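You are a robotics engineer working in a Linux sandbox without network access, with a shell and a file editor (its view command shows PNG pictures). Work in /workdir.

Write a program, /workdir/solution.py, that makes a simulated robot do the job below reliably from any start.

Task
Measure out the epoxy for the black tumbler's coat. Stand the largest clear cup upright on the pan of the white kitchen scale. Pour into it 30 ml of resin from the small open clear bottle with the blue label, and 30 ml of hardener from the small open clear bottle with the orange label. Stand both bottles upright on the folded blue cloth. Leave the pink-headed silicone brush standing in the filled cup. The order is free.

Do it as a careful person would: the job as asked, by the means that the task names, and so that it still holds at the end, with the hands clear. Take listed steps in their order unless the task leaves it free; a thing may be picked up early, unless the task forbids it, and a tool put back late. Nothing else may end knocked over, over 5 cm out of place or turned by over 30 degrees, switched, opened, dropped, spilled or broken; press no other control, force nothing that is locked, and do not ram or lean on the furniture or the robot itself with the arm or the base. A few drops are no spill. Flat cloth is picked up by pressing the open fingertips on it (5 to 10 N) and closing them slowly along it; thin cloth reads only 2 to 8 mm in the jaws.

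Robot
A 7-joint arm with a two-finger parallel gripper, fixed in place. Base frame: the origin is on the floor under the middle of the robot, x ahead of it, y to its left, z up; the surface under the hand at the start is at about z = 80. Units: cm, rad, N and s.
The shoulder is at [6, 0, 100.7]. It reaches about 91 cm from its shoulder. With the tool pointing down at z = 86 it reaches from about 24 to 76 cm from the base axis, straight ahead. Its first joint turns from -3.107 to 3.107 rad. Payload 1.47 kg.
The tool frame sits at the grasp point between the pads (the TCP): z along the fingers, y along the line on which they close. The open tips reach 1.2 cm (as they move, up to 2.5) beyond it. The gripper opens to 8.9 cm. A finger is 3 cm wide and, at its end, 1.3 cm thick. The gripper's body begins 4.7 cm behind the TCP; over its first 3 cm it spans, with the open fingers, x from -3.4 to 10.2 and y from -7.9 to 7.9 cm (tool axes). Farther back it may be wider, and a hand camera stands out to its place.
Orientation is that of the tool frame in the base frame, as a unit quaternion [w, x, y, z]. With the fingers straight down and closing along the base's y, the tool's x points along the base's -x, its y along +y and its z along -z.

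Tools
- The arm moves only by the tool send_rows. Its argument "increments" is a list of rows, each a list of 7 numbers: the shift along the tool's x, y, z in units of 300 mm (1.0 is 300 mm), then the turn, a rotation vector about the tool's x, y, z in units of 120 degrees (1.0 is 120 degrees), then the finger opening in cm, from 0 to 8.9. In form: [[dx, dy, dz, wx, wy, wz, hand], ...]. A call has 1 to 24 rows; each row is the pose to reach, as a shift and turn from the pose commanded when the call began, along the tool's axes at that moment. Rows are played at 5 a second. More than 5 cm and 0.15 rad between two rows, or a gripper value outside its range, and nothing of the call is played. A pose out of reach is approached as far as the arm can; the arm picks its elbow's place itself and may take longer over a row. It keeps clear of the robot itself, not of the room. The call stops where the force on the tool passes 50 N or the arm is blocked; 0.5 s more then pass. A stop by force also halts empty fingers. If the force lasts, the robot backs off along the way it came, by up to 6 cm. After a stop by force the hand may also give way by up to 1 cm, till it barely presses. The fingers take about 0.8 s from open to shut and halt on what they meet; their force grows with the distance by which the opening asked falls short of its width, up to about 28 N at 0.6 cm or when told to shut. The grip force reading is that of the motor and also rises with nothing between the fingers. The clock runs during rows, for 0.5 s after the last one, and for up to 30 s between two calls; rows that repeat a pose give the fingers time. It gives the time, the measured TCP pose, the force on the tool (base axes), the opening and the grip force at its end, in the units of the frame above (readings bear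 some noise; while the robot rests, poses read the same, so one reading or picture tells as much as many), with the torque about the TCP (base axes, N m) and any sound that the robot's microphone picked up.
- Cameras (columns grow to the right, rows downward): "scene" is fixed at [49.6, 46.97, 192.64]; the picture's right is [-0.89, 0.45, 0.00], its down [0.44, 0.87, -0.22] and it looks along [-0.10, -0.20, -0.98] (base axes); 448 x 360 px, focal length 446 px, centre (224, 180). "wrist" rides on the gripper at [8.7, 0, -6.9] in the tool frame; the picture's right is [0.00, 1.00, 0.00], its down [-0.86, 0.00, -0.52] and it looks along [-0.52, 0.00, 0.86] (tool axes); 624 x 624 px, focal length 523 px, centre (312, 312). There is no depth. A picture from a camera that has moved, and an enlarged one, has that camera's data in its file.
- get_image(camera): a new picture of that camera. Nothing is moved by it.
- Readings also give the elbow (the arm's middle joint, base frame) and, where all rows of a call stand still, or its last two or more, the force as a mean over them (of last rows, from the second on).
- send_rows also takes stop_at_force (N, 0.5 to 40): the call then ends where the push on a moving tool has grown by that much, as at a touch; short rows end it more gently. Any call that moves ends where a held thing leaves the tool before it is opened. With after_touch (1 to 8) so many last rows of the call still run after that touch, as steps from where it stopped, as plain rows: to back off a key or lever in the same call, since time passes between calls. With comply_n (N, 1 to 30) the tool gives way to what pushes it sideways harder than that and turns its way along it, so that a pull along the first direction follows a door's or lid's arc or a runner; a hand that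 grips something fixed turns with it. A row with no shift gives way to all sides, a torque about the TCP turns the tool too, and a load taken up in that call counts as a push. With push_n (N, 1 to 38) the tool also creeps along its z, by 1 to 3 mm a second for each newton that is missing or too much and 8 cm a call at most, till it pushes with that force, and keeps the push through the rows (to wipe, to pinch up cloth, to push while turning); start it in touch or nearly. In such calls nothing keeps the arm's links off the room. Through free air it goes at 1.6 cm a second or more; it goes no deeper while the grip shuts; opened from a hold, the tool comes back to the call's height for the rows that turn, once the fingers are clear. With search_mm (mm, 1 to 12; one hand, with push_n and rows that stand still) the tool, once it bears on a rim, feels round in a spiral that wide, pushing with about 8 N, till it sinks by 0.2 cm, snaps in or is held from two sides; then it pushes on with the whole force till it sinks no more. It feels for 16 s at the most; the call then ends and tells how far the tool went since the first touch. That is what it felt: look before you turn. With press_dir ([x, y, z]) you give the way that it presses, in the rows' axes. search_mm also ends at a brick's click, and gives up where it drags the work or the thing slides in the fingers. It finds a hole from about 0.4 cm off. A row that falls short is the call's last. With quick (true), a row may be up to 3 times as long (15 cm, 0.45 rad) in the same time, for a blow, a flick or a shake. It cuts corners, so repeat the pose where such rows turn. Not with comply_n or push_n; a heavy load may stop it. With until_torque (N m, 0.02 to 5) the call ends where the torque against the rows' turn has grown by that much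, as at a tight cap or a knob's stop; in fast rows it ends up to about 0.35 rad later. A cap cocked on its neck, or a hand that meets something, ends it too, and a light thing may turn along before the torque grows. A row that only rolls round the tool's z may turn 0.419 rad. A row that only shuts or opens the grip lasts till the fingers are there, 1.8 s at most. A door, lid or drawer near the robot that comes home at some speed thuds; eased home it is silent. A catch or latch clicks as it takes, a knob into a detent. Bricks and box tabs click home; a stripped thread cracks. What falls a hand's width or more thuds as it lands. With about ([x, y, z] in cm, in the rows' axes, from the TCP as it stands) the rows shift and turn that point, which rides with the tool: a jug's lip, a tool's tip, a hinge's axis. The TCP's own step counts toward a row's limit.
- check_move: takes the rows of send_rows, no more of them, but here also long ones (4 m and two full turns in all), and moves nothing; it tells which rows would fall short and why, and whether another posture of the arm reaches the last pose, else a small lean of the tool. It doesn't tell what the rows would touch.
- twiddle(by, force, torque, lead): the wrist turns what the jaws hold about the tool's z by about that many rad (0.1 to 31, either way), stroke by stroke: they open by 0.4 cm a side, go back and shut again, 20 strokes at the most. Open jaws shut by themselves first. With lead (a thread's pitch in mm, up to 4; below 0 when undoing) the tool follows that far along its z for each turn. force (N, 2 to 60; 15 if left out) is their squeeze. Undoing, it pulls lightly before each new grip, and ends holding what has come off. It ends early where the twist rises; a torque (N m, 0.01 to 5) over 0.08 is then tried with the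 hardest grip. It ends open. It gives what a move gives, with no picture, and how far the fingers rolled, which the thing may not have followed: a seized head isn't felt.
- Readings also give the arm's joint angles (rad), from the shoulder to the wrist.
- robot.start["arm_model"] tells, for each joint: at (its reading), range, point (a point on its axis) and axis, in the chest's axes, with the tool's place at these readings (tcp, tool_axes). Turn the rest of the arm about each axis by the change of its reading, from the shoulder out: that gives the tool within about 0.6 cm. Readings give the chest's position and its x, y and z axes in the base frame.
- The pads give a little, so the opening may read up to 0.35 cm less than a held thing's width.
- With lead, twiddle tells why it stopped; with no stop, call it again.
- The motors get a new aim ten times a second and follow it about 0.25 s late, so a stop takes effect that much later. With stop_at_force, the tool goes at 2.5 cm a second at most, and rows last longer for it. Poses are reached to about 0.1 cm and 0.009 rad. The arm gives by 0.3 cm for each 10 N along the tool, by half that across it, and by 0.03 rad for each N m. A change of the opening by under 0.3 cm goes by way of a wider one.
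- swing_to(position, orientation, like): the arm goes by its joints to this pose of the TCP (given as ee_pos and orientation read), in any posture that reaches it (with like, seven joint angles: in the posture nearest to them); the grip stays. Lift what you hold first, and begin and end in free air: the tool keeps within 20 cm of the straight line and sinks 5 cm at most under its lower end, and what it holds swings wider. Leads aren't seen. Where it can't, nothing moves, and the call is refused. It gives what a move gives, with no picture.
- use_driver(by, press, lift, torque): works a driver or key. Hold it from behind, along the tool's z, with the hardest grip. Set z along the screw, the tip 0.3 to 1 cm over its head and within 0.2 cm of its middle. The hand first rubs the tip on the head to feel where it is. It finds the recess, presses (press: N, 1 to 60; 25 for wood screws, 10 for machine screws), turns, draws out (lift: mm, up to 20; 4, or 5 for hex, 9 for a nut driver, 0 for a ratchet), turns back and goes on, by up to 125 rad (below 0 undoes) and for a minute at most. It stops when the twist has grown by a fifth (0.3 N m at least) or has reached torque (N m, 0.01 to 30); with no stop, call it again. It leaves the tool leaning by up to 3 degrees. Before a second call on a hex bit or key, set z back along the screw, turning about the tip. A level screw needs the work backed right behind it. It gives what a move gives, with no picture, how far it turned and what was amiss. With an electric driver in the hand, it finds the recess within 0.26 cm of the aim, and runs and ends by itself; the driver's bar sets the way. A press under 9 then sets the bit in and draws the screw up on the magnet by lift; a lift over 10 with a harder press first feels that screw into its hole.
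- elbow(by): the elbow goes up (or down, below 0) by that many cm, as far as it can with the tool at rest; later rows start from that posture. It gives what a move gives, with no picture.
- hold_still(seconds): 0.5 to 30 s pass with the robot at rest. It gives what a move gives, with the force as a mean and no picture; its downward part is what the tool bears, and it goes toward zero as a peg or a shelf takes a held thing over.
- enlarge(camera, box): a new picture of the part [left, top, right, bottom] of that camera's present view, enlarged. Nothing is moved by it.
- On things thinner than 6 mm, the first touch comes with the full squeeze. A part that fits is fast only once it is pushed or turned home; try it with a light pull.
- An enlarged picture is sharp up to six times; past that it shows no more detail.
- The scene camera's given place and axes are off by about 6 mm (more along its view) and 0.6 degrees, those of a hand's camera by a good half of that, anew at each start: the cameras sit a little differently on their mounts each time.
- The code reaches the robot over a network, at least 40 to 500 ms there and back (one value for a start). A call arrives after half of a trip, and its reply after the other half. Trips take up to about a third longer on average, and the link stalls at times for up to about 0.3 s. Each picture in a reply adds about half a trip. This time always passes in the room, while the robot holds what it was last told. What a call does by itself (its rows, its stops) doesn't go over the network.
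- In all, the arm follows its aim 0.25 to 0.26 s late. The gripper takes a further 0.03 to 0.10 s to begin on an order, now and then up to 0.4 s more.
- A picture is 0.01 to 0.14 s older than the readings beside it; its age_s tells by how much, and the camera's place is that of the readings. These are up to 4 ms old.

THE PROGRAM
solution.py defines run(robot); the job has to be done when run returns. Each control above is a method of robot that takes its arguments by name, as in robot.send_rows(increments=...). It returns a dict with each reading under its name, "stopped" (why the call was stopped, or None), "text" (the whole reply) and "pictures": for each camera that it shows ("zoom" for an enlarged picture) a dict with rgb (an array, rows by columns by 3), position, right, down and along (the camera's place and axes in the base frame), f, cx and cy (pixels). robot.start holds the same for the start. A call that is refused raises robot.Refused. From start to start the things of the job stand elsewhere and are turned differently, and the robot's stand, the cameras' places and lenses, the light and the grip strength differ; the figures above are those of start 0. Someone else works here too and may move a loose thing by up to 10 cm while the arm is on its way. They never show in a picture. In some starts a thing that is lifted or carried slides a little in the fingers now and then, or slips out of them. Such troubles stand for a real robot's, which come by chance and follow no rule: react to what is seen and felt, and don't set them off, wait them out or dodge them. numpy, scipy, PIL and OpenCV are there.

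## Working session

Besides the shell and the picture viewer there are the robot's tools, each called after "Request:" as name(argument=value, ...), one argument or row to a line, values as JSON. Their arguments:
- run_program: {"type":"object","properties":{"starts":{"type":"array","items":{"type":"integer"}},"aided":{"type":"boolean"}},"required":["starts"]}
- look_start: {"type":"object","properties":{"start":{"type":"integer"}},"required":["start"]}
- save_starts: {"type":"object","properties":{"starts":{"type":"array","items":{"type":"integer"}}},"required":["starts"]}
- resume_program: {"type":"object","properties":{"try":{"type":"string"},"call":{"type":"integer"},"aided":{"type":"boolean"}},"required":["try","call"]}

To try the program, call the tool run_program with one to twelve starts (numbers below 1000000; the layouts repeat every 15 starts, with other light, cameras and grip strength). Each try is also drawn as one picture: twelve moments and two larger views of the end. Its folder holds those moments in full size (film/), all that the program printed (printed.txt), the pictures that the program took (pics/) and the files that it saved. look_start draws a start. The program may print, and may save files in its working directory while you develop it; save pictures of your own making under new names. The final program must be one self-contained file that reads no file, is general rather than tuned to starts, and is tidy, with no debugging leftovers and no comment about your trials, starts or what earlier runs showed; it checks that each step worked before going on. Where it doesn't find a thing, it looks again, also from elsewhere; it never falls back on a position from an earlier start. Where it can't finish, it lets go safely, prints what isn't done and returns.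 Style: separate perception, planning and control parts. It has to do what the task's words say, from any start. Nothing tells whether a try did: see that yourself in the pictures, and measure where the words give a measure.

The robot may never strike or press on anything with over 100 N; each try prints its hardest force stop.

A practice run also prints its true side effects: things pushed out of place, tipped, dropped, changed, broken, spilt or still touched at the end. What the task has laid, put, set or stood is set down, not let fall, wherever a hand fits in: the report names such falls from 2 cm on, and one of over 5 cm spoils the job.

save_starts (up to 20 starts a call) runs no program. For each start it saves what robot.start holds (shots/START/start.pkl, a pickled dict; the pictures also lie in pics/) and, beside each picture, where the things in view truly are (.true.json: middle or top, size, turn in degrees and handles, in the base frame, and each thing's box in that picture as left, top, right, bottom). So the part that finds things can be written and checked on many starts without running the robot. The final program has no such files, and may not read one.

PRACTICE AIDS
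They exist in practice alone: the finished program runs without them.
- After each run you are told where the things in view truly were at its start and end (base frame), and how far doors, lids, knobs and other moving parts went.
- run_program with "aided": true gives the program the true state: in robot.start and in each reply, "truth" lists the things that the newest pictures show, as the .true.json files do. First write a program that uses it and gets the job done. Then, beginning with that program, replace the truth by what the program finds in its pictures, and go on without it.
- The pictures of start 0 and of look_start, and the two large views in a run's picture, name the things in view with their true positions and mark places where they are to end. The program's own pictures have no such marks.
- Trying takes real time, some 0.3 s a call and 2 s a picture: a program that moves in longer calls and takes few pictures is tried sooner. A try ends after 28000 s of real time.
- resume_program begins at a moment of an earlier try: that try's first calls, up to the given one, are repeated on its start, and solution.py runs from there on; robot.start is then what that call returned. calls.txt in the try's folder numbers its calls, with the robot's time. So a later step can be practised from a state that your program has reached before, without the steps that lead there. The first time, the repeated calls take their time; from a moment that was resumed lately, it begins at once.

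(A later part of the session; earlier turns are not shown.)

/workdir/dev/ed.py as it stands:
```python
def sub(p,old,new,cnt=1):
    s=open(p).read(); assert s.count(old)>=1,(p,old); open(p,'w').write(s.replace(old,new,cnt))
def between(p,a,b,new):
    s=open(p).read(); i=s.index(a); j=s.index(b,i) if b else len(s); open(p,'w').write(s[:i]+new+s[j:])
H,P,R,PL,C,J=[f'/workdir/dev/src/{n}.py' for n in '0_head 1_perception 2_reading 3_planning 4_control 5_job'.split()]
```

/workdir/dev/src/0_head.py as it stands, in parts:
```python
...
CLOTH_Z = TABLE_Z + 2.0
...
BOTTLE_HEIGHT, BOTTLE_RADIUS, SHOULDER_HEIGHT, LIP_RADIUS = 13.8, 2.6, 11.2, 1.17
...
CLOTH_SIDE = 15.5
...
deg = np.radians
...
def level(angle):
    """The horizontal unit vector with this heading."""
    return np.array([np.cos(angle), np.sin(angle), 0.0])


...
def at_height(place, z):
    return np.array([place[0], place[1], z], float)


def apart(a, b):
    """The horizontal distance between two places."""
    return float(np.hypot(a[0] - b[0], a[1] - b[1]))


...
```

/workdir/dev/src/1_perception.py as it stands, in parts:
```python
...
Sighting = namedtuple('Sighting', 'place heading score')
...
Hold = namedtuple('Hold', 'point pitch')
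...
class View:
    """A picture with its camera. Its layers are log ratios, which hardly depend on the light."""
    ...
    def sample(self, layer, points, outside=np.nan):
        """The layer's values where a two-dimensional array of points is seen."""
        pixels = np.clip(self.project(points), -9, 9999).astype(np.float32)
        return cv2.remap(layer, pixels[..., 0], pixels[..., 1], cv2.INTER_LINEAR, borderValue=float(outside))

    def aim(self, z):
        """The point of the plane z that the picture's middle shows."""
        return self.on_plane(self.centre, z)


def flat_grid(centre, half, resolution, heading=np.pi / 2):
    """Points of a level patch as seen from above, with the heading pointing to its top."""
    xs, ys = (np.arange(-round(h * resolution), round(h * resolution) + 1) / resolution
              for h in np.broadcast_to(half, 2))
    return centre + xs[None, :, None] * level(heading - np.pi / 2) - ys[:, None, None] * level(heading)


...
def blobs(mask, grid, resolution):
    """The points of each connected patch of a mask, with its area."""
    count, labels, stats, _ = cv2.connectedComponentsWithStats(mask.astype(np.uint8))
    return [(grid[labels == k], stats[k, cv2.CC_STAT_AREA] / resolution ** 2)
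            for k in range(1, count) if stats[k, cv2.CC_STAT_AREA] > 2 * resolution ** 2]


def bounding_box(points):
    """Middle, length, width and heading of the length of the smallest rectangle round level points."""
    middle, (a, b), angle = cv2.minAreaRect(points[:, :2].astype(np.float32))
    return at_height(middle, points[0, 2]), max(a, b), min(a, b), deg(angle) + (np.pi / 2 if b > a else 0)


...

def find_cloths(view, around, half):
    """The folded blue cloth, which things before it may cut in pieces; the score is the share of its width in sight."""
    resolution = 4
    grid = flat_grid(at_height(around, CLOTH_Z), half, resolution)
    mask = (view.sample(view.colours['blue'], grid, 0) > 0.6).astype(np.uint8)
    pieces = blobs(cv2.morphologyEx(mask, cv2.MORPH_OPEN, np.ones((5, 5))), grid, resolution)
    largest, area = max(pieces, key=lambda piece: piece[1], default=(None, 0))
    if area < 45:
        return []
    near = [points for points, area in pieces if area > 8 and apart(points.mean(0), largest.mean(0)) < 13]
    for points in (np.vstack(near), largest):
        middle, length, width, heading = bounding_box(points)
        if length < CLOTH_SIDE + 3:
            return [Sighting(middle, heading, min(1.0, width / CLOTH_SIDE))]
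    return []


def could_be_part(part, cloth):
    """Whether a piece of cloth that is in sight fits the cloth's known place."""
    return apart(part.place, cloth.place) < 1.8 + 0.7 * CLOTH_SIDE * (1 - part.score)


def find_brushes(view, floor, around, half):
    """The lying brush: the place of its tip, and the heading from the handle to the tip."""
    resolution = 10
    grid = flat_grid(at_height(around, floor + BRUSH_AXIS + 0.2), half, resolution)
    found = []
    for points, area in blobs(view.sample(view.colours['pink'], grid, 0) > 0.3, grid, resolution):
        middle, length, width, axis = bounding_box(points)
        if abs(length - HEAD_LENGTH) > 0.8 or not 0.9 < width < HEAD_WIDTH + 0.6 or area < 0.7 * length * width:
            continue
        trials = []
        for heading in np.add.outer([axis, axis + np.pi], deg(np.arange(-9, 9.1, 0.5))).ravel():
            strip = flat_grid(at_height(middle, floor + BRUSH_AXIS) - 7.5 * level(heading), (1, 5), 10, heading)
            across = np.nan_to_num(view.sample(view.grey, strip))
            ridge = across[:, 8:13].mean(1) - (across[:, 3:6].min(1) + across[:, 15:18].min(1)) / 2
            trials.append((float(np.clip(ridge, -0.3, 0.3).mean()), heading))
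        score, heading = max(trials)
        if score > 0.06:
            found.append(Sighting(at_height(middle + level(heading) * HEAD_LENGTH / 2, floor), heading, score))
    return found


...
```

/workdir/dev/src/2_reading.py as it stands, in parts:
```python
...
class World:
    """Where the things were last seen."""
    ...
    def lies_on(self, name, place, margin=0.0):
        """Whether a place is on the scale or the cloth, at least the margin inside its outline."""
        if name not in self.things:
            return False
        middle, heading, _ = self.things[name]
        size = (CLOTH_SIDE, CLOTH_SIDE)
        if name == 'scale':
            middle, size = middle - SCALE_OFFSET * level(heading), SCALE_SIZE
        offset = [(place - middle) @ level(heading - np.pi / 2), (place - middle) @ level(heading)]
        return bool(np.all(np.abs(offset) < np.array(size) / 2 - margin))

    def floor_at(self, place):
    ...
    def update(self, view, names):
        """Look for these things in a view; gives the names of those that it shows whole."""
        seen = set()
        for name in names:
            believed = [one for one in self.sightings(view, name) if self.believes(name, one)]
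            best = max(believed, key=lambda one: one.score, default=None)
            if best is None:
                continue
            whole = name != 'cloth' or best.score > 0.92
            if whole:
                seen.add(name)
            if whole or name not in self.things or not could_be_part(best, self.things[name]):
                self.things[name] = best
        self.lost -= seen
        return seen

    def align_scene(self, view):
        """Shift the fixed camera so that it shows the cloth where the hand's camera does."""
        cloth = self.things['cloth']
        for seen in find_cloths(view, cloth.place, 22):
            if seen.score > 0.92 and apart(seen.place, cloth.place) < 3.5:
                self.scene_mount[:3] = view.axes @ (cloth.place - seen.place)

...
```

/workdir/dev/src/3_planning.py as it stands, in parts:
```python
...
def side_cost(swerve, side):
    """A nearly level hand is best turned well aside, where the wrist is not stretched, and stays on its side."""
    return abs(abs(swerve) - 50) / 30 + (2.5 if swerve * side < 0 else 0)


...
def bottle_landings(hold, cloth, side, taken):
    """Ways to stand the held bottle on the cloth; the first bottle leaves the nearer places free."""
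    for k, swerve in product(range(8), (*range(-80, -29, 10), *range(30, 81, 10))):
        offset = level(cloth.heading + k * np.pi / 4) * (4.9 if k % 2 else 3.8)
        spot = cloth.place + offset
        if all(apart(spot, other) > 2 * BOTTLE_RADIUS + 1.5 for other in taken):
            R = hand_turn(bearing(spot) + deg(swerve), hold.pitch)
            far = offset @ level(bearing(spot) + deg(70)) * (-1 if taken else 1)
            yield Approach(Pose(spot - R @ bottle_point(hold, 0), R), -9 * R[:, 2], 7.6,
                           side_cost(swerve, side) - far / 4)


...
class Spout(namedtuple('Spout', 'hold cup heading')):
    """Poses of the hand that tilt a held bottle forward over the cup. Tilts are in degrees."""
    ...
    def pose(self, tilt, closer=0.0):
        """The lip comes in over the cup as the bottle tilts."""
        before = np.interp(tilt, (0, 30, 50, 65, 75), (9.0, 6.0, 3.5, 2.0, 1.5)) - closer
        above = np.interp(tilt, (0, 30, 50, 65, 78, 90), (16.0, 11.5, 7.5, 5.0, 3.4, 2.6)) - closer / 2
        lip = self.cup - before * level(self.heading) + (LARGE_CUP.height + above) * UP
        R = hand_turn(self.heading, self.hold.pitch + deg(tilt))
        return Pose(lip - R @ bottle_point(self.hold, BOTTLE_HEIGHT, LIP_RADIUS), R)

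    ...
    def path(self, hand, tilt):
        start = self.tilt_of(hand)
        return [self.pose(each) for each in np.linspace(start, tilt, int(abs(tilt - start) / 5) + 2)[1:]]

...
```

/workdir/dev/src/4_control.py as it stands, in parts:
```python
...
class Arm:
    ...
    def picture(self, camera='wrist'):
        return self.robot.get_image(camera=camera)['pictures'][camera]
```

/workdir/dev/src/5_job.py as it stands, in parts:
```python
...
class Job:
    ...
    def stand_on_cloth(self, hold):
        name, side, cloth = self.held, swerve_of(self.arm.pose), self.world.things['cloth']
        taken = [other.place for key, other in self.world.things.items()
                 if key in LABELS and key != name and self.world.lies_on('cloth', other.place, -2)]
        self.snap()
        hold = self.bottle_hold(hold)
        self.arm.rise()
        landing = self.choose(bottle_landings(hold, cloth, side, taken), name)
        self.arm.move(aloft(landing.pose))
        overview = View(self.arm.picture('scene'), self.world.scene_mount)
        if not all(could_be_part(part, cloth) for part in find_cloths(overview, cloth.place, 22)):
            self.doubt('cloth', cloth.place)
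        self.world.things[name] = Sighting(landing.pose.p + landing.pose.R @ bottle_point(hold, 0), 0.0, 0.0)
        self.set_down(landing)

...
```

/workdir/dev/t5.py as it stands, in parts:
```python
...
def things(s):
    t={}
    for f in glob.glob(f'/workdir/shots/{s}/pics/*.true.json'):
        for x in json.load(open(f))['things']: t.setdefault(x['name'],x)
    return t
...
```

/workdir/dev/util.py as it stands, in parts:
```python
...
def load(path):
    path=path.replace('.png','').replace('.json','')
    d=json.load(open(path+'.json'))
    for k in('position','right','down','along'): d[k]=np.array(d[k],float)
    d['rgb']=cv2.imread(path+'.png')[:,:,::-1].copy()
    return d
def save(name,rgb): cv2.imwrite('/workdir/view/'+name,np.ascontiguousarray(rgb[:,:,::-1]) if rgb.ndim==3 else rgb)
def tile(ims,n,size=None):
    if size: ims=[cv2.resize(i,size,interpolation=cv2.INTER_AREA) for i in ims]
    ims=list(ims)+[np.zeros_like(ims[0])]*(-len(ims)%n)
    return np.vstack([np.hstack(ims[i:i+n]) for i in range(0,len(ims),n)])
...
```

```bash
cd /workdir; grep -n -B8 -A8 "left the tool" runs/024_start67/log.txt | cut -c1-230; echo; grep -n -A14 "> come_to_cup" runs/024_start60/log.txt | cut -c1-200 | head -60
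```

```text
145-> take resin
146-  #79 send_ n=2 t=143.0 p=[21.8, 42.8, 87.56] o=5.07 F=[0.3, -0.5, -0.1] q=[ 0.7   0.1   0.88  2.5  -1.57  1.02  2.47]  
147-  #80 image wrist
148-    ring (array([ 4.05, -0.  , -2.37]), np.float64(29.6))
149-> lift
150-    TRUE fast resin bottle [21.8 42.8 86.9] -> [21.8 42.9 88.9] -21.0 0
151-  #81 send_ n=2 t=144.7 p=[21.76, 42.91, 89.5] o=5.07 F=[-0.1, -0.2, -2.1] q=[ 0.69  0.02  0.88  2.51 -1.51  0.97  2.4 ]  
152-    TRUE fast resin bottle [21.8 42.9 88.9] -> [21.8 42.9 86.9] -26.0 0
153:  #82 send_ n=7 t=146.8 p=[21.7, 42.79, 100.79] o=0.0 F=[0.6, -1.1, 1.0] q=[ 0.76 -0.36  0.75  2.49 -1.11  0.79  1.96] stopped in row 7: the held thing left the tool; the commanded pose is now the measured one 
154-> make_safe
155-  #83 hold_ n=0 t=148.1 p=[21.75, 42.72, 100.67] o=0.0 F=[0.4, 0.8, 0.5] q=[ 0.75 -0.36  0.75  2.49 -1.11  0.79  1.96]  
156-  #84 send_ n=2 t=149.9 p=[21.76, 42.72, 100.68] o=7.59 F=[1.0, 0.0, 0.5] q=[ 0.75 -0.36  0.75  2.49 -1.11  0.79  1.96]  
157-  #85 send_ n=5 t=151.7 p=[14.39, 40.13, 105.03] o=7.59 F=[0.5, -0.4, 0.3] q=[ 0.99 -0.53  0.73  2.48 -0.85  0.97  1.81]  
158-  #86 swing n=0 t=155.5 p=[15.26, 52.41, 112.04] o=7.65 F=[1.3, -0.6, -1.3] q=[ 1.34 -0.21  0.05  2.04  0.02  0.78 -0.01]  
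159-  #87 send_ n=2 t=156.9 p=[15.13, 52.38, 112.04] o=8.87 F=[0.6, 0.3, 0.1] q=[ 1.34 -0.21  0.05  2.04  0.02  0.78 -0.01]  
160-  #88 image wrist
161-    saw cloth [16.16 58.75 82.  ] s=0.99 err=0.06 | resin [21.82 42.9  80.  ] s=1.00 err=0.02  1.9s

151:> come_to_cup
152-    TRUE fast resin bottle [ 27.8  40.7 104.6] -> [ 40.6  33.8 100. ] -147.0 0
153-  #80 send_ n=8 t=131.8 p=[40.51, 33.76, 100.55] o=5.09 F=[0.5, 0.4, -1.9] q=[ 0.17 -0.4   0.69  2.53 -1.4   0.38  1.95]  
154-  #81 image wrist
155-    saw  (of ('cup',)) 0.8s
156-> make_safe
157-  #82 hold_ n=0 t=134.0 p=[40.5, 33.77, 100.51] o=5.09 F=[0.1, 0.4, -0.9] q=[ 0.17 -0.4   0.69  2.53 -1.4   0.38  1.95]  
158-    TRUE fast resin bottle [40.6 33.8 99.9] -> [ 40.6  33.7 104.5] -147.0 0
159-  #83 send_ n=2 t=135.0 p=[40.49, 33.65, 105.07] o=5.09 F=[-0.2, 0.0, -0.8] q=[ 0.27 -0.47  0.58  2.52 -1.16  0.39  1.68]  
160-    TRUE fast resin bottle [ 40.6  33.7 104.5] -> [27.8 40.8 90.8] -147.0 1
161-  #84 send_ n=10 t=137.8 p=[27.71, 40.8, 91.31] o=5.09 F=[0.5, 0.6, -0.7] q=[ 0.07 -0.12  1.34  2.49 -1.4   0.85  2.32]  
162-    TRUE fast resin bottle [27.8 40.8 90.8] -> [27.9 41.1 86.9] -147.0 1
163-  #85 send_ n=17 t=141.3 p=[27.79, 41.04, 87.48] o=5.09 F=[0.5, 0.4, 0.6] q=[ 0.22  0.26  1.25  2.48 -1.64  1.17  2.46] stopped in row 14: the force on the tool changed by as much as was asked; th
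164-  #86 send_ n=2 t=142.8 p=[27.83, 40.92, 87.49] o=7.57 F=[-0.2, 0.6, -0.1] q=[ 0.22  0.25  1.25  2.48 -1.64  1.17  2.46]  
165-  #87 send_ n=5 t=144.4 p=[20.17, 39.32, 91.92] o=7.57 F=[-0.4, -0.3, 0.3] q=[ 0.39 -0.3   1.23  2.56 -1.1   0.86  2.26]  
--
212:> come_to_cup
213-    TRUE fast resin bottle [ 27.8  41.2 104.4] -> [ 40.5  33.6 100. ] -147.0 0
214-  #111 send_ n=8 t=181.8 p=[40.46, 33.61, 100.68] o=5.08 F=[0.2, -0.3, -1.5] q=[ 0.26 -0.38  0.61  2.54 -1.42  0.42  1.96]  
215-  #112 image wrist
216-    saw cup [50.34 35.72 81.8 ] s=0.56 err=0.06 (of ('cup',)) 0.8s
217-    ring (array([ 3.99, -0.  , -2.27]), np.float64(30.2))
218-    ring (array([ 3.99, -0.  , -2.27]), np.float64(30.2))
219-< come_to_cup Spout(hold=Hold(point=array([ 3.98,  0.  , -2.23]), pitch=0.5174200551826943), cup=array([50.34, 35.72, 81.8 ]), heading=np.float64(0.197072828839584))
220-    TRUE fast resin bottle [ 40.5  33.6 100. ] -> [41.8 34.1 93.9] -125.0 66
221-  #113 send_ n=14 t=186.6 p=[42.37, 34.21, 94.21] o=5.08 F=[0.8, 0.2, -2.1] q=[0.56 0.18 0.19 1.88 0.02 1.16 0.54]  
222-  #114 image wrist
223-    ring (array([ 4.04, -0.  , -2.26]), np.float64(30.2))
224-  #115 send_ n=3 t=188.2 p=[42.75, 34.22, 94.1] o=5.08 F=[0.5, -0.1, -0.7] q=[0.52 0.38 0.19 1.6  0.09 1.47 0.48]  
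225-    TRUE fast resin bottle [42.1 34.1 93.9] -> [43.  34.3 93.6] -103.0 80
226-  #116 send_ n=24 t=193.7 p=[43.63, 34.39, 93.8] o=5.08 F=[-0.5, 0.0, -2.1] q=[0.52 0.41 0.18 1.56 0.09 1.48 0.49]  
--
365:> come_to_cup
366-    TRUE fast hardener bottle [ 64.2  29.3 104.5] -> [47.  26.1 99.9] -53.0 0
367-  #178 send_ n=8 t=303.6 p=[47.0, 25.98, 100.48] o=5.15 F=[-1.0, 0.1, -1.4] q=[ 0.34 -0.25 -0.01  2.48  1.47  0.76 -2.  ]  
368-  #179 image wrist
369-    saw cup [50.43 35.82 81.8 ] s=0.67 err=0.13 (of ('cup',)) 0.9s
370-    ring (array([ 4.17,  0.  , -2.27]), np.float64(30.4))
371-    ring (array([ 4.17,  0.  , -2.27]), np.float64(30.4))
372-< come_to_cup Spout(hold=Hold(point=array([ 4.15,  0.  , -2.27]), pitch=0.519091539452442), cup=array([50.43, 35.82, 81.8 ]), heading=np.float64(1.2409699912925973))
373-    TRUE fast hardener bottle [ 47.   26.1 100. ] -> [47.9 27.8 94. ] -35.0 66
374-  #180 send_ n=14 t=308.5 p=[48.05, 28.18, 94.29] o=5.15 F=[-0.1, 0.4, -1.0] q=[ 0.34  0.21  0.3   1.85 -0.13  1.17 -0.55]  
375-  #181 image wrist
376-    ring (array([ 4.21,  0.  , -2.26]), np.float64(30.4))
377-  #182 send_ n=3 t=310.1 p=[47.81, 28.27, 94.18] o=5.15 F=[0.5, 0.1, -1.6] q=[ 0.43  0.39  0.29  1.6  -0.27  1.48 -0.45]  
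378-    TRUE fast hardener bottle [47.6 27.8 94. ] -> [48.  28.8 93.5] -25.0 80
379-  #183 send_ n=24 t=315.6 p=[48.19, 29.29, 93.7] o=5.15 F=[0.5, 0.0, -1.2] q=[ 0.45  0.43  0.3   1.56 -0.29  1.49 -0.43]  
```

```bash
cd /workdir; n=$(grep -n "> stand_on_cloth" runs/024_start68/log.txt | sed -n 3p | cut -d: -f1); sed -n "$n,\$p" runs/024_start68/log.txt | grep -v "image wrist" | cut -c1-200 | head -30; grep -B8 -A3 "left the tool" runs/024_start68/log.txt | cut -c1-200; ls runs/024_start68/pics | grep scene; grep -E "MOUNT|cloth \[" runs/024_start68/log.txt | head -8 | cut -c1-200
```

```text
> stand_on_cloth
    ring (array([ 4.  ,  0.  , -2.33]), np.float64(32.5))
    TRUE fast hardener bottle [43.9 29.7 99.8] -> [ 43.8  29.7 104.4] -32.0 2
  #241 send_ n=2 t=386.1 p=[43.76, 29.49, 104.95] o=5.02 F=[0.9, 0.8, -1.6] q=[ 1.6  -0.78 -1.02  2.62  0.22  0.16 -1.01]  
> choose hardener
> make_safe
  #242 hold_ n=0 t=387.1 p=[43.75, 29.48, 104.92] o=5.02 F=[-0.6, 0.0, -1.1] q=[ 1.6  -0.78 -1.02  2.62  0.22  0.16 -1.01]  
    TRUE fast hardener bottle [ 43.8  29.7 104.3] -> [49.2 20.1 91. ] -29.0 2
  #243 send_ n=9 t=389.5 p=[49.16, 19.94, 91.56] o=5.02 F=[0.2, 0.6, -1.8] q=[ 1.72 -0.99 -1.57  2.58  0.07  0.2  -1.43]  
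    TRUE fast hardener bottle [49.2 20.1 91. ] -> [49.3 20.2 87. ] -29.0 2
  #244 send_ n=18 t=392.9 p=[49.21, 20.05, 87.55] o=5.02 F=[0.5, -0.3, 0.6] q=[ 1.8  -1.04 -1.7   2.58  0.04  0.13 -1.5 ] stopped in row 14: the force on the tool changed by as much as was asked; the 
  #245 send_ n=2 t=394.3 p=[49.21, 20.05, 87.55] o=7.62 F=[-0.1, -0.5, -0.5] q=[ 1.8  -1.04 -1.7   2.58  0.04  0.13 -1.5 ]  
  #246 send_ n=5 t=395.9 p=[47.21, 12.5, 91.96] o=7.62 F=[-0.2, 0.4, 0.0] q=[ 1.42 -1.03 -1.52  2.62  0.02  0.42 -1.48]  
  #247 send_ n=4 t=397.3 p=[47.01, 12.66, 104.98] o=7.62 F=[-0.2, -0.3, 0.2] q=[ 1.26 -1.   -1.14  2.5   0.09  0.66 -1.24]  
> bottle_is_on_cloth hardener
  #248 swing n=0 t=400.1 p=[43.59, 17.43, 106.04] o=7.62 F=[0.8, 0.0, -0.2] q=[ 1.29 -0.82 -0.68  2.48 -0.78  0.91  0.58]  
  #249 elbow n=0 t=401.4 p=[43.63, 17.48, 105.99] o=7.62 F=[1.2, 0.8, -0.2] q=[ 0.74 -0.63 -0.26  2.52 -0.28  0.71  0.21]  
  #250 send_ n=2 t=402.6 p=[43.64, 17.45, 106.01] o=8.86 F=[0.7, 0.0, -0.2] q=[ 0.74 -0.63 -0.26  2.52 -0.28  0.71  0.21]  
    saw hardener [49.4 20.4 80. ] s=1.00 err=0.10 | brush [69.51 11.71 80.  ] s=0.29 err=0.08 | scale [46.67 39.5  81.8 ] s=0.93 err=0.17  2.4s
< bottle_is_on_cloth False
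  #252 swing n=0 t=407.6 p=[19.48, 53.28, 112.02] o=8.86 F=[-0.4, 0.7, 0.4] q=[ 1.22 -0.16  0.1   1.98  0.03  0.77 -0.03]  
    saw resin [21.52 59.3  82.  ] s=0.96 err=0.12 | cloth [20.74 59.12 82.  ] s=0.99 err=0.22  2.2s
> take_bottle hardener
  #254 swing n=0 t=412.0 p=[44.1, 17.74, 105.95] o=8.86 F=[0.5, 0.4, 0.1] q=[ 1.31 -0.81 -0.7   2.47 -0.78  0.9   0.57]  
  #255 elbow n=0 t=413.4 p=[44.12, 17.77, 106.0] o=8.86 F=[-0.1, 0.5, 0.0] q=[ 0.75 -0.61 -0.28  2.51 -0.27  0.7   0.2 ]  
    saw hardener [49.41 20.41 80.  ] s=1.00 err=0.11 | brush [69.55 11.72 80.  ] s=0.29 err=0.05 | scale [46.68 39.5  81.8 ] s=0.93 err=0.18  2.3s
> choose hardener
< choose (array([49.41, 20.41, 87.5 ]), 50, 0.0)
  #258 send_ n=9 t=419.4 p=[47.29, 12.95, 105.07] o=7.6 F=[-1.0, 0.3, -0.3] q=[ 1.35 -1.15 -1.2   2.49 -0.17  0.66 -1.05]  
> drift hardener
> take hardener
  #182 send_ n=2 t=286.6 p=[48.9, 19.92, 87.47] o=5.11 F=[-0.8, -0.4, 2.8] q=[ 0.88  0.15 -0.8   2.45  1.59  1.04 -2.44]  
  #183 image wrist
    ring (array([ 4.07,  0.  , -2.35]), np.float64(30.1))
> lift
    TRUE fast hardener bottle [48.9 19.9 86.9] -> [48.9 19.9 88.8] -36.0 0
  #184 send_ n=2 t=287.8 p=[48.86, 19.89, 89.34] o=5.11 F=[0.0, 0.2, -0.5] q=[ 0.89  0.08 -0.8   2.46  1.53  1.   -2.39]  
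    TRUE fast hardener bottle [48.9 19.9 88.8] -> [49.  20.  86.9] -28.0 0
  #185 send_ n=7 t=289.7 p=[49.02, 19.8, 100.77] o=0.0 F=[0.3, 0.2, -1.3] q=[ 0.89 -0.28 -0.74  2.42  1.16  0.83 -1.97] stopped in row 7: the held thing left the tool; the commanded pose is now the me
> make_safe
  #186 hold_ n=0 t=290.8 p=[48.92, 19.88, 100.66] o=0.0 F=[1.0, 0.3, 0.2] q=[ 0.89 -0.28 -0.74  2.43  1.16  0.83 -1.97]  
  #187 send_ n=2 t=292.5 p=[48.92, 19.88, 100.66] o=7.57 F=[-0.1, -0.1, 1.2] q=[ 0.89 -0.28 -0.74  2.43  1.16  0.83 -1.97]  
000_scene.json
000_scene.png
151_scene.json
151_scene.png
185_scene.json
185_scene.png
    saw cloth [21.13 58.79 82.  ] s=0.99 err=0.74  2.3s
    saw resin [41.17 54.21 80.  ] s=1.00 err=0.82 | cloth [21.82 58.42 82.  ] s=1.00 err=1.50 | scale [47.1  39.02 81.8 ] s=0.93 err=0.77  2.9s
MOUNT 5 (array([-0.46, -0.13, -0.23]), array([ 0.06, -0.31, -0.27]))
    saw cloth [20.71 59.16 82.  ] s=0.99 err=0.18  1.7s
    saw cloth [20.64 59.2  82.  ] s=0.99 err=0.11  1.8s
    saw resin [40.94 54.59 80.  ] s=0.88 err=0.04 | cloth [20.84 59.13 82.  ] s=0.99 err=0.29  2.2s
    saw resin [21.49 59.32 82.  ] s=0.90 err=0.09 | cloth [20.71 59.2  82.  ] s=0.99 err=0.15  1.7s
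    saw resin [21.52 59.33 82.  ] s=0.96 err=0.13 | cloth [20.72 59.16 82.  ] s=0.99 err=0.19  2.1s
```

```bash
cd /workdir; cat dev/util.py; ls runs/024_start68/pics | tr '\n' ' ' | cut -c1-1500; cat > /tmp/t.py <<'E'
import sys,glob; sys.path.insert(0,'/workdir/dev'); sys.path.insert(0,'/workdir')
import os; os.chdir('/tmp')
from util import *
exec(''.join(open(f).read() for f in sorted(glob.glob('/workdir/dev/src/[0-9]_*.py'))))
m=np.array([-0.46,-0.13,-0.23,*deg([0.06,-0.31,-0.27])])
for f in sorted(glob.glob('/workdir/runs/024_start68/pics/*wrist.png'))[:60]:
    v=View(load(f),m); a=v.aim(86)
    r=find_cloths(v,a,min(35.0,0.9*np.linalg.norm(a-v.eye))+5)
    if r: print(f[-14:],r)
E
python3 /tmp/t.py
```

```text
import json, cv2, numpy as np, pickle, glob, os
def load(path):
    path=path.replace('.png','').replace('.json','')
    d=json.load(open(path+'.json'))
    for k in('position','right','down','along'): d[k]=np.array(d[k],float)
    d['rgb']=cv2.imread(path+'.png')[:,:,::-1].copy()
    return d
def save(name,rgb): cv2.imwrite('/workdir/view/'+name,np.ascontiguousarray(rgb[:,:,::-1]) if rgb.ndim==3 else rgb)
def tile(ims,n,size=None):
    if size: ims=[cv2.resize(i,size,interpolation=cv2.INTER_AREA) for i in ims]
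    ims=list(ims)+[np.zeros_like(ims[0])]*(-len(ims)%n)
    return np.vstack([np.hstack(ims[i:i+n]) for i in range(0,len(ims),n)])
def proj(pic,P):
    d=np.asarray(P,float)-pic['position']; z=d@pic['along']
    return np.stack([pic['cx']+pic['f']*(d@pic['right'])/z,pic['cy']+pic['f']*(d@pic['down'])/z],-1)
def back(pic,u,v,z):
    d=pic['along']+pic['right']*(u-pic['cx'])/pic['f']+pic['down']*(v-pic['cy'])/pic['f']
    return pic['position']+d*(z-pic['position'][2])/d[2]
def rect(pic,o,ex,ey,w,h,res,interp=cv2.INTER_LINEAR):
    """plane patch centred at o, ex to the right, ey downwards"""
    W,H=int(round(w*res)),int(round(h*res))
    X,Y=np.meshgrid((np.arange(W)-(W-1)/2)/res,(np.arange(H)-(H-1)/2)/res)
    uv=proj(pic,np.asarray(o)+X[...,None]*np.asarray(ex)+Y[...,None]*np.asarray(ey)).astype(np.float32)-0.5
    return cv2.remap(pic['rgb'],uv[...,0],uv[...,1],interp)
000_scene.json 000_scene.png 000_wrist.json 000_wrist.png 002_wrist.json 002_wrist.png 005_wrist.json 005_wrist.png 008_wrist.json 008_wrist.png 010_wrist.json 010_wrist.png 014_wrist.json 014_wrist.png 019_wrist.json 019_wrist.png 023_wrist.json 023_wrist.png 026_wrist.json 026_wrist.png 030_wrist.json 030_wrist.png 033_wrist.json 033_wrist.png 036_wrist.json 036_wrist.png 040_wrist.json 040_wrist.png 044_wrist.json 044_wrist.png 047_wrist.json 047_wrist.png 051_wrist.json 051_wrist.png 054_wrist.json 054_wrist.png 062_wrist.json 062_wrist.png 076_wrist.json 076_wrist.png 079_wrist.json 079_wrist.png 083_wrist.json 083_wrist.png 085_wrist.json 085_wrist.png 089_wrist.json 089_wrist.png 091_wrist.json 091_wrist.png 095_wrist.json 095_wrist.png 098_wrist.json 098_wrist.png 104_wrist.json 104_wrist.png 107_wrist.json 107_wrist.png 111_wrist.json 111_wrist.png 113_wrist.json 113_wrist.png 116_wrist.json 116_wrist.png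 118_wrist.json 118_wrist.png 121_wrist.json 121_wrist.png 123_wrist.json 123_wrist.png 126_wrist.json 126_wrist.png 128_wrist.json 128_wrist.png 130_wrist.json 130_wrist.png 133_wrist.json 133_wrist.png 135_wrist.json 135_wrist.png 137_wrist.json 137_wrist.png 140_wrist.json 140_wrist.png 142_wrist.json 142_wrist.png 144_wrist.json 144_wrist.png 147_wrist.json 147_wrist.png 151_scene.json 151_scene.png 161_wrist.json 161_wrist.png 163_wrist.json 163_wrist.png 166_wrist.json 166_wrist.png 169_wrist.json 169_wrist.png 171_wrist.json 171_wrist.png 174_wrist.json 174_wr
/002_wrist.png [Sighting(place=array([20.48702621, 59.07572937, 82.        ]), heading=np.float64(0.42877802353997724), score=0.9912014622842112)]
/005_wrist.png [Sighting(place=array([21.13038445, 58.90845108, 82.        ]), heading=np.float64(0.4444192346752034), score=1.0)]
/023_wrist.png [Sighting(place=array([20.93923759, 58.80924225, 82.        ]), heading=np.float64(0.43069250346860793), score=1.0)]
/036_wrist.png [Sighting(place=array([20.70788574, 59.16205978, 82.        ]), heading=np.float64(0.42483215091086135), score=0.9898324166574786)]
/079_wrist.png [Sighting(place=array([20.6369133, 59.2008934, 82.       ]), heading=np.float64(0.42877802353997724), score=0.989944088843561)]
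/085_wrist.png [Sighting(place=array([24.67576599, 57.03326416, 82.        ]), heading=np.float64(0.9964914966737071), score=0.7623041829755229)]
/161_wrist.png [Sighting(place=array([24.53157234, 57.46598816, 82.        ]), heading=np.float64(1.015302268980291), score=0.8090009381694179)]
/163_wrist.png [Sighting(place=array([20.83597946, 59.12681961, 82.        ]), heading=np.float64(0.4266274876702246), score=0.9904571040984123)]
/166_wrist.png [Sighting(place=array([24.71348572, 57.17204666, 82.        ]), heading=np.float64(1.0101093045917182), score=0.7855809734713647)]
/195_wrist.png [Sighting(place=array([20.708992  , 59.20000839, 82.        ]), heading=np.float64(0.42877802353997724), score=0.9874297111265121)]
/197_wrist.png [Sighting(place=array([20.71999359, 59.16056442, 82.        ]), heading=np.float64(0.43069250346860793), score=0.9906715885285409)]
```

```bash
cd /workdir; grep -h -A3 "> come_to_cup" runs/02[14]_*/log.txt >/dev/null; for f in runs/02[14]_*/log.txt; do echo -n "$(dirname $f | cut -d/ -f2): "; grep -A5 "> come_to_cup" $f | grep "saw" | sed -E 's/.*s=([0-9.]+) err=([0-9.]+).*/\1(\2)/; s/ *saw  .*/NONE/' | tr '\n' ' '; echo; done; python3 - <<'E'
import sys,glob,json; sys.path.insert(0,'/workdir/dev')
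from util import *
ims=[]
for f in sorted(glob.glob('/workdir/runs/024_start60/pics/*wrist.png')):
    d=load(f)
    if np.linalg.norm(d['position'][:2]-np.array([39,33.5]))<4 and d['position'][2]>108 and d['along'][2]>-0.9: print(f,d['position'],d['along']); ims.append(d['rgb'])
save('a.png',tile(ims[:3],3))
E
```

```text
021_start40: 0.72(0.04) 0.72(0.07) 
021_start47: 0.72(0.07) 0.75(0.14) 
021_start48: 0.75(0.07) 0.75(0.03) 
021_start49: 0.69(0.05) 0.72(0.09) 
021_start50: 0.75(0.01) 0.72(0.11) 
021_start52: 0.75(0.10) 0.75(0.20) 
021_start55: 0.72(0.04) 0.72(0.06) 
021_start56: 0.75(0.07) 0.75(0.08) 
024_start60: NONE 0.56(0.06) 0.67(0.13) 
024_start61: 0.69(0.09) 0.75(0.12) 
024_start62: 0.72(0.04) 0.69(0.09) 
024_start63: 0.75(0.05) 0.75(0.08) 
024_start64: 0.67(0.08) 0.75(0.06) 
024_start65: 
024_start66: 0.72(0.16) 0.75(0.13) 
024_start67: 0.75(0.06) 0.72(0.05) 
024_start68: 0.69(0.07) 0.69(0.09) 
024_start69: 0.67(0.02) 0.75(0.05) 
024_start72: 0.75(0.11) 0.67(0.11) 
024_start73: 0.72(0.05) 0.69(0.08) 
/workdir/runs/024_start60/pics/100_wrist.png [ 38.85  33.5  111.45] [ 0.4755  0.0917 -0.8749]
/workdir/runs/024_start60/pics/136_wrist.png [ 38.77  33.34 111.62] [ 0.4778  0.0922 -0.8736]
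/workdir/runs/024_start60/pics/173_wrist.png [ 38.64  33.27 111.67] [ 0.4749  0.0977 -0.8746]
```

View /workdir/view/a.png

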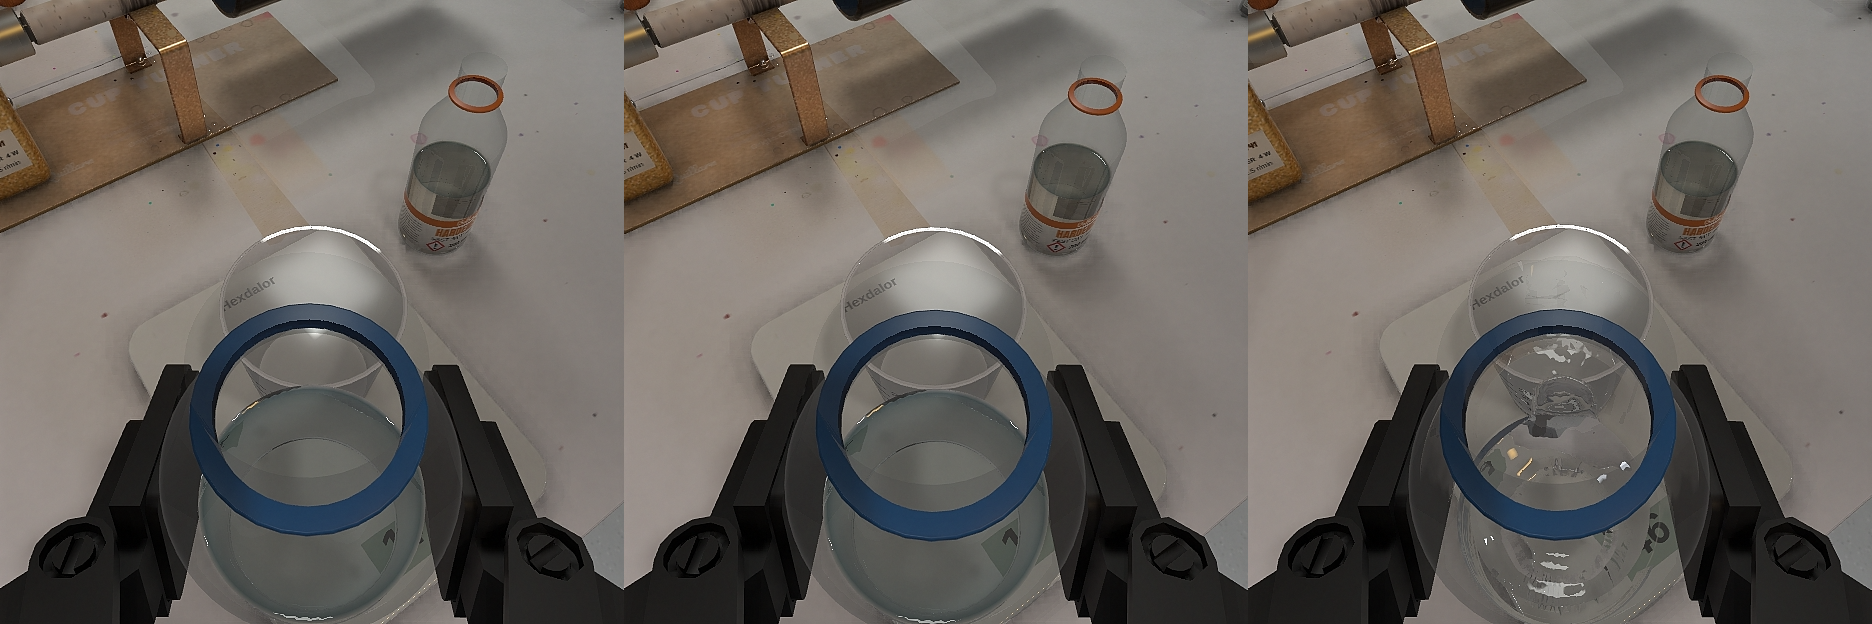

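```bash
cd /workdir; cp -r dev/src dev/src_v024; python3 - <<'E'
import sys; sys.path.insert(0,'dev')
from ed import *
between(P,"def find_cloths(","def find_brushes(",'''def within(points, middle, heading, size):
    """Which of the points lie in a level rectangle of this width and length."""
    offsets = (points - middle) @ np.column_stack([level(heading - np.pi / 2), level(heading)])
    return np.all(np.abs(offsets) < np.asarray(size) / 2, axis=-1)


def cloth_pieces(view, around, half):
    """The points and areas of what is in sight of the blue cloth, which things before it may cut up; largest first."""
    resolution = 4
    grid = flat_grid(at_height(around, CLOTH_Z), half, resolution)
    mask = (view.sample(view.colours['blue'], grid, 0) > 0.6).astype(np.uint8)
    pieces = blobs(cv2.morphologyEx(mask, cv2.MORPH_OPEN, np.ones((5, 5))), grid, resolution)
    pieces.sort(key=lambda piece: -piece[1])
    return pieces if pieces and pieces[0][1] > 45 else []


def find_cloths(view, around, half):
    """The folded cloth; the score is the share of its width that is in sight."""
    pieces = cloth_pieces(view, around, half)
    near = [points for points, area in pieces if area > 8 and apart(points.mean(0), pieces[0][0].mean(0)) < 13]
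    for points in (np.vstack(near), near[0]) if near else ():
        middle, length, width, heading = bounding_box(points)
        if length < CLOTH_SIDE + 3:
            return [Sighting(middle, heading, min(1.0, width / CLOTH_SIDE))]
    return []


def shows_cloth_moved(view, cloth):
    """Whether a good piece of the cloth is seen outside its known outline."""
    return any(area * np.mean(~within(points, cloth.place, cloth.heading, CLOTH_SIDE + 3)) > 15
               for points, area in cloth_pieces(view, cloth.place, 22)[:1])


''')
sub(R,"""        offset = [(place - middle) @ level(heading - np.pi / 2), (place - middle) @ level(heading)]
        return bool(np.all(np.abs(offset) < np.array(size) / 2 - margin))
""","""        return bool(within(place, middle, heading, np.array(size) - 2 * margin))
""")
sub(R,"""            whole = name != 'cloth' or best.score > 0.92
            if whole:
                seen.add(name)
            if whole or name not in self.things or not could_be_part(best, self.things[name]):
                self.things[name] = best
""","""            if name != 'cloth' or best.score > 0.92:
                seen.add(name)
            if name in seen or name in self.lost:
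                self.things[name] = best
""")
sub(J,"""        overview = View(self.arm.picture('scene'), self.world.scene_mount)
        if not all(could_be_part(part, cloth) for part in find_cloths(overview, cloth.place, 22)):
""","""        if shows_cloth_moved(View(self.arm.picture('scene'), self.world.scene_mount), cloth):
""")
sub(PL,"""    for k, swerve in product(range(8), (*range(-80, -29, 10), *range(30, 81, 10))):
        offset = level(cloth.heading + k * np.pi / 4) * (4.9 if k % 2 else 3.8)
        spot = cloth.place + offset
        if all(apart(spot, other) > 2 * BOTTLE_RADIUS + 1.5 for other in taken):
""","""    spots = [(k, 4.9 if k % 2 else 3.8, 0.0) for k in range(8)] + [(k, 6.5, 4.0) for k in range(1, 8, 2)]
    for (k, distance, edgy), swerve in product(spots, (*range(-80, -29, 10), *range(30, 81, 10))):
        offset = distance * level(cloth.heading + k * np.pi / 4)
        spot = cloth.place + offset
        if all(apart(spot, other) > 2 * BOTTLE_RADIUS + 1.2 for other in taken):
""")
sub(PL,"side_cost(swerve, side) - far / 4)","side_cost(swerve, side) + edgy - far / 4)")
E
cat > /tmp/t2.py <<'E'
import sys,glob,json; sys.path.insert(0,'/workdir/dev')
from util import *
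exec(''.join(open(f).read() for f in sorted(glob.glob('/workdir/dev/src/[0-9]_*.py'))))
# where the cup shows at several tilts
hold=Hold(np.array([4.1,0,-2.35]),deg(30)); sp=Spout(hold,np.array([0,0,81.8]),0.0)
ax=np.array([[0,1,0],[-.86,0,-.52],[-.52,0,.86]])
for t in (0,10,20,30,40):
    p=sp.pose(t); eye=p.p+p.R@[8.7,0,-6.9]; A=ax@p.R.T
    print(t,[(lambda l:round(312+523*l[1]/l[2]))(A@(np.array([x,0,90.8])-eye)) for x in (4.13,0,-4.13)])
# whole-cloth sightings against truth, and the moved test
for d in sorted(glob.glob('/workdir/runs/024_*')):
    if not glob.glob(d+'/pics/*png'): continue
    W=[]
    for f in sorted(glob.glob(d+'/pics/*wrist.png')):
        v=View(load(f)); a=v.aim(86)
        W+=find_cloths(v,a,min(35.0,0.9*np.linalg.norm(a-v.eye))+5)
    whole=[w for w in W if w.score>0.92]; med=np.median([w.place for w in whole],0)
    c=min(whole,key=lambda w:apart(w.place,med))
    w=World(); w.things['cloth']=c; w.align_scene(View(load(d+'/pics/000_scene.png')))
    out=[]
    for f in sorted(glob.glob(d+'/pics/*scene.png'))[1:]:
        v=View(load(f),w.scene_mount)
        out.append((round(sum(a for _,a in cloth_pieces(v,c.place,22)[:1])),shows_cloth_moved(v,c),sum(shows_cloth_moved(v,c._replace(place=c.place+5*level(k*np.pi/4))) for k in range(8))))
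    print(d[-2:],len(W),len(whole),'worst whole',[(round(apart(w.place,med),1),round(w.score,2)) for w in sorted(whole,key=lambda w:-apart(w.place,med))[:2]],out)
E
python3 /tmp/t2.py
```

```text
0 [231, 304, 390]
10 [153, 237, 333]
20 [71, 173, 283]
30 [-19, 111, 240]
40 [-120, 58, 217]
60 16 14 worst whole [(2.6, 0.96), (1.0, 0.98)] [(222, False, 8), (123, False, 7)]
61 12 12 worst whole [(1.5, 0.98), (1.2, 0.96)] [(236, False, 8), (51, False, 4)]
62 13 11 worst whole [(2.4, 0.96), (1.0, 0.98)] [(199, False, 8), (167, False, 8)]
63 13 10 worst whole [(0.8, 1.0), (0.5, 1.0)] [(224, False, 8), (142, False, 5)]
64 12 10 worst whole [(1.9, 0.92), (1.1, 0.99)] [(228, False, 8), (104, False, 6)]
65 20 14 worst whole [(1.2, 0.97), (1.1, 0.97)] []
66 12 10 worst whole [(1.0, 0.96), (0.7, 0.98)] [(216, False, 8), (0, False, 0)]
67 18 13 worst whole [(0.7, 0.96), (0.3, 1.0)] [(179, False, 7), (52, False, 3)]
68 18 14 worst whole [(0.9, 1.0), (0.6, 1.0)] [(240, False, 8), (238, False, 8)]
69 13 12 worst whole [(1.3, 0.98), (0.4, 1.0)] [(233, False, 8), (144, False, 7)]
72 13 11 worst whole [(1.9, 1.0), (0.6, 0.98)] [(203, False, 8), (50, False, 4)]
73 12 11 worst whole [(1.0, 0.96), (0.7, 0.97)] [(230, False, 8), (102, False, 6)]
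```

```bash
cd /workdir; python3 - <<'E'
import sys; sys.path.insert(0,'dev')
from ed import *
sub(P,'''    """The folded cloth; the score is the share of its width that is in sight."""''','''    """The folded cloth; the score is the share of it that the parts in sight span."""''')
sub(P,'''        middle, length, width, heading = bounding_box(points)
        if length < CLOTH_SIDE + 3:
            return [Sighting(middle, heading, min(1.0, width / CLOTH_SIDE))]
''','''        middle, length, _, heading = bounding_box(points)
        if length < CLOTH_SIDE + 3:
            span = cv2.contourArea(cv2.convexHull(points[:, :2].astype(np.float32)))
            return [Sighting(middle, heading, span / CLOTH_SIDE ** 2)]
''')
E
cat > /tmp/t3.py <<'E'
import sys,glob,json,re; sys.path.insert(0,'/workdir/dev')
from util import *
exec(''.join(open(f).read() for f in sorted(glob.glob('/workdir/dev/src/[0-9]_*.py'))))
for d in sorted(glob.glob('/workdir/runs/024_*')):
    W=[]
    m=[float(x) for x in re.findall(r'-?\d+\.\d*',[l for l in open(d+'/log.txt') if l.startswith('MOUNT')][0])]
    m=np.array(m[:3]+list(deg(m[3:])))
    for f in sorted(glob.glob(d+'/pics/*wrist.png')):
        v=View(load(f),m); a=v.aim(86)
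        for w in find_cloths(v,a,min(35.0,0.9*np.linalg.norm(a-v.eye))+5):
            pts=cloth_pieces(v,a,40)[0][0]; _,l,wd,_=bounding_box(pts); W.append((w,l,wd))
    med=np.median([w.place for w,_,_ in W if w.score>0.92],0)
    sc=find_cloths(View(load(d+'/pics/000_scene.png')),med,22)
    print(d[-2:],' '.join(f'{w.score:.2f}:{apart(w.place,med):.1f}'+(f'({l:.1f}x{wd:.1f})' if apart(w.place,med)>0.8 and w.score>0.85 else '') for w,l,wd in sorted(W,key=lambda w:-w[0].score)),'| scene',[round(s.score,2) for s in sc])
E
python3 /tmp/t3.py
```

```text
60 0.99:0.3 0.99:0.4 0.98:0.1 0.98:0.1 0.98:0.1 0.97:0.1 0.97:0.2 0.97:0.6 0.97:0.2 0.96:0.7 0.94:0.5 0.89:0.2 0.86:0.7 0.76:2.2 0.54:2.9 0.49:3.2 | scene [0.95]
61 0.98:0.2 0.97:0.0 0.97:0.0 0.97:0.1 0.95:0.8 0.95:0.5 0.90:0.0 0.89:0.1 0.89:0.1 0.83:0.1 0.70:2.3 0.61:1.4 | scene [0.98]
62 0.96:0.2 0.96:0.1 0.96:0.0 0.96:0.1 0.95:0.0 0.95:0.2 0.95:0.2 0.91:0.9(15.7x15.2) 0.87:0.4 0.85:0.6 0.67:2.1 0.50:4.0 0.38:5.3 | scene [0.96]
63 0.98:0.2 0.97:0.5 0.97:0.0 0.97:0.0 0.91:0.1 0.91:0.1 0.90:0.0 0.90:0.2 0.89:0.3 0.83:0.1 0.51:4.4 0.51:2.6 0.22:6.4 | scene [0.97]
64 0.98:0.2 0.97:0.1 0.97:0.1 0.97:0.1 0.96:0.1 0.96:0.1 0.96:0.1 0.90:0.1 0.90:0.4 0.87:1.5(16.2x14.4) 0.75:2.3 0.63:2.9 | scene [0.94]
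65 0.97:0.2 0.97:0.2 0.97:0.1 0.97:0.2 0.97:0.1 0.97:0.2 0.96:0.4 0.96:0.4 0.87:0.6 0.85:0.7 0.84:0.6 0.83:0.6 0.67:0.9 0.67:0.9 0.44:5.8 0.43:3.6 0.40:4.1 0.40:3.9 0.26:6.4 0.26:6.4 | scene [0.94]
66 0.96:0.0 0.95:0.0 0.95:0.1 0.89:0.6 0.87:0.0 0.86:0.0 0.86:0.2 0.86:0.1 0.85:0.2 0.82:0.6 0.57:4.0 0.32:5.4 | scene [1.0]
67 0.97:0.3 0.97:0.1 0.97:0.1 0.96:0.1 0.96:0.1 0.96:0.1 0.93:0.3 0.92:0.2 0.90:0.4 0.90:0.4 0.88:0.1 0.88:0.2 0.82:0.9 0.75:2.5 0.62:2.0 0.61:2.0 0.27:6.0 0.26:5.9 | scene [0.96]
68 0.99:0.4 0.97:0.2 0.97:0.0 0.97:0.1 0.96:0.1 0.96:0.0 0.96:0.0 0.96:0.0 0.96:0.0 0.96:0.0 0.96:0.0 0.96:0.0 0.96:0.0 0.95:0.5 0.69:2.5 0.60:4.2 0.57:4.5 0.55:4.5 | scene [0.99]
69 0.96:0.1 0.96:0.1 0.95:0.0 0.92:0.6 0.88:0.4 0.87:0.0 0.86:0.3 0.85:0.2 0.85:0.2 0.83:0.7 0.78:0.4 0.32:5.8 0.30:5.1 | scene [0.98]
72 0.98:0.3 0.96:0.0 0.96:0.0 0.96:0.1 0.95:0.2 0.90:0.6 0.88:0.3 0.87:0.2 0.84:1.8 0.80:0.3 0.79:0.3 0.33:6.4 0.24:5.0 | scene [0.98]
73 0.97:0.5 0.97:0.3 0.96:0.0 0.96:0.0 0.96:0.2 0.91:0.4 0.89:0.0 0.89:0.1 0.84:0.1 0.83:0.1 0.79:2.2 0.59:2.4 | scene [0.95]
```

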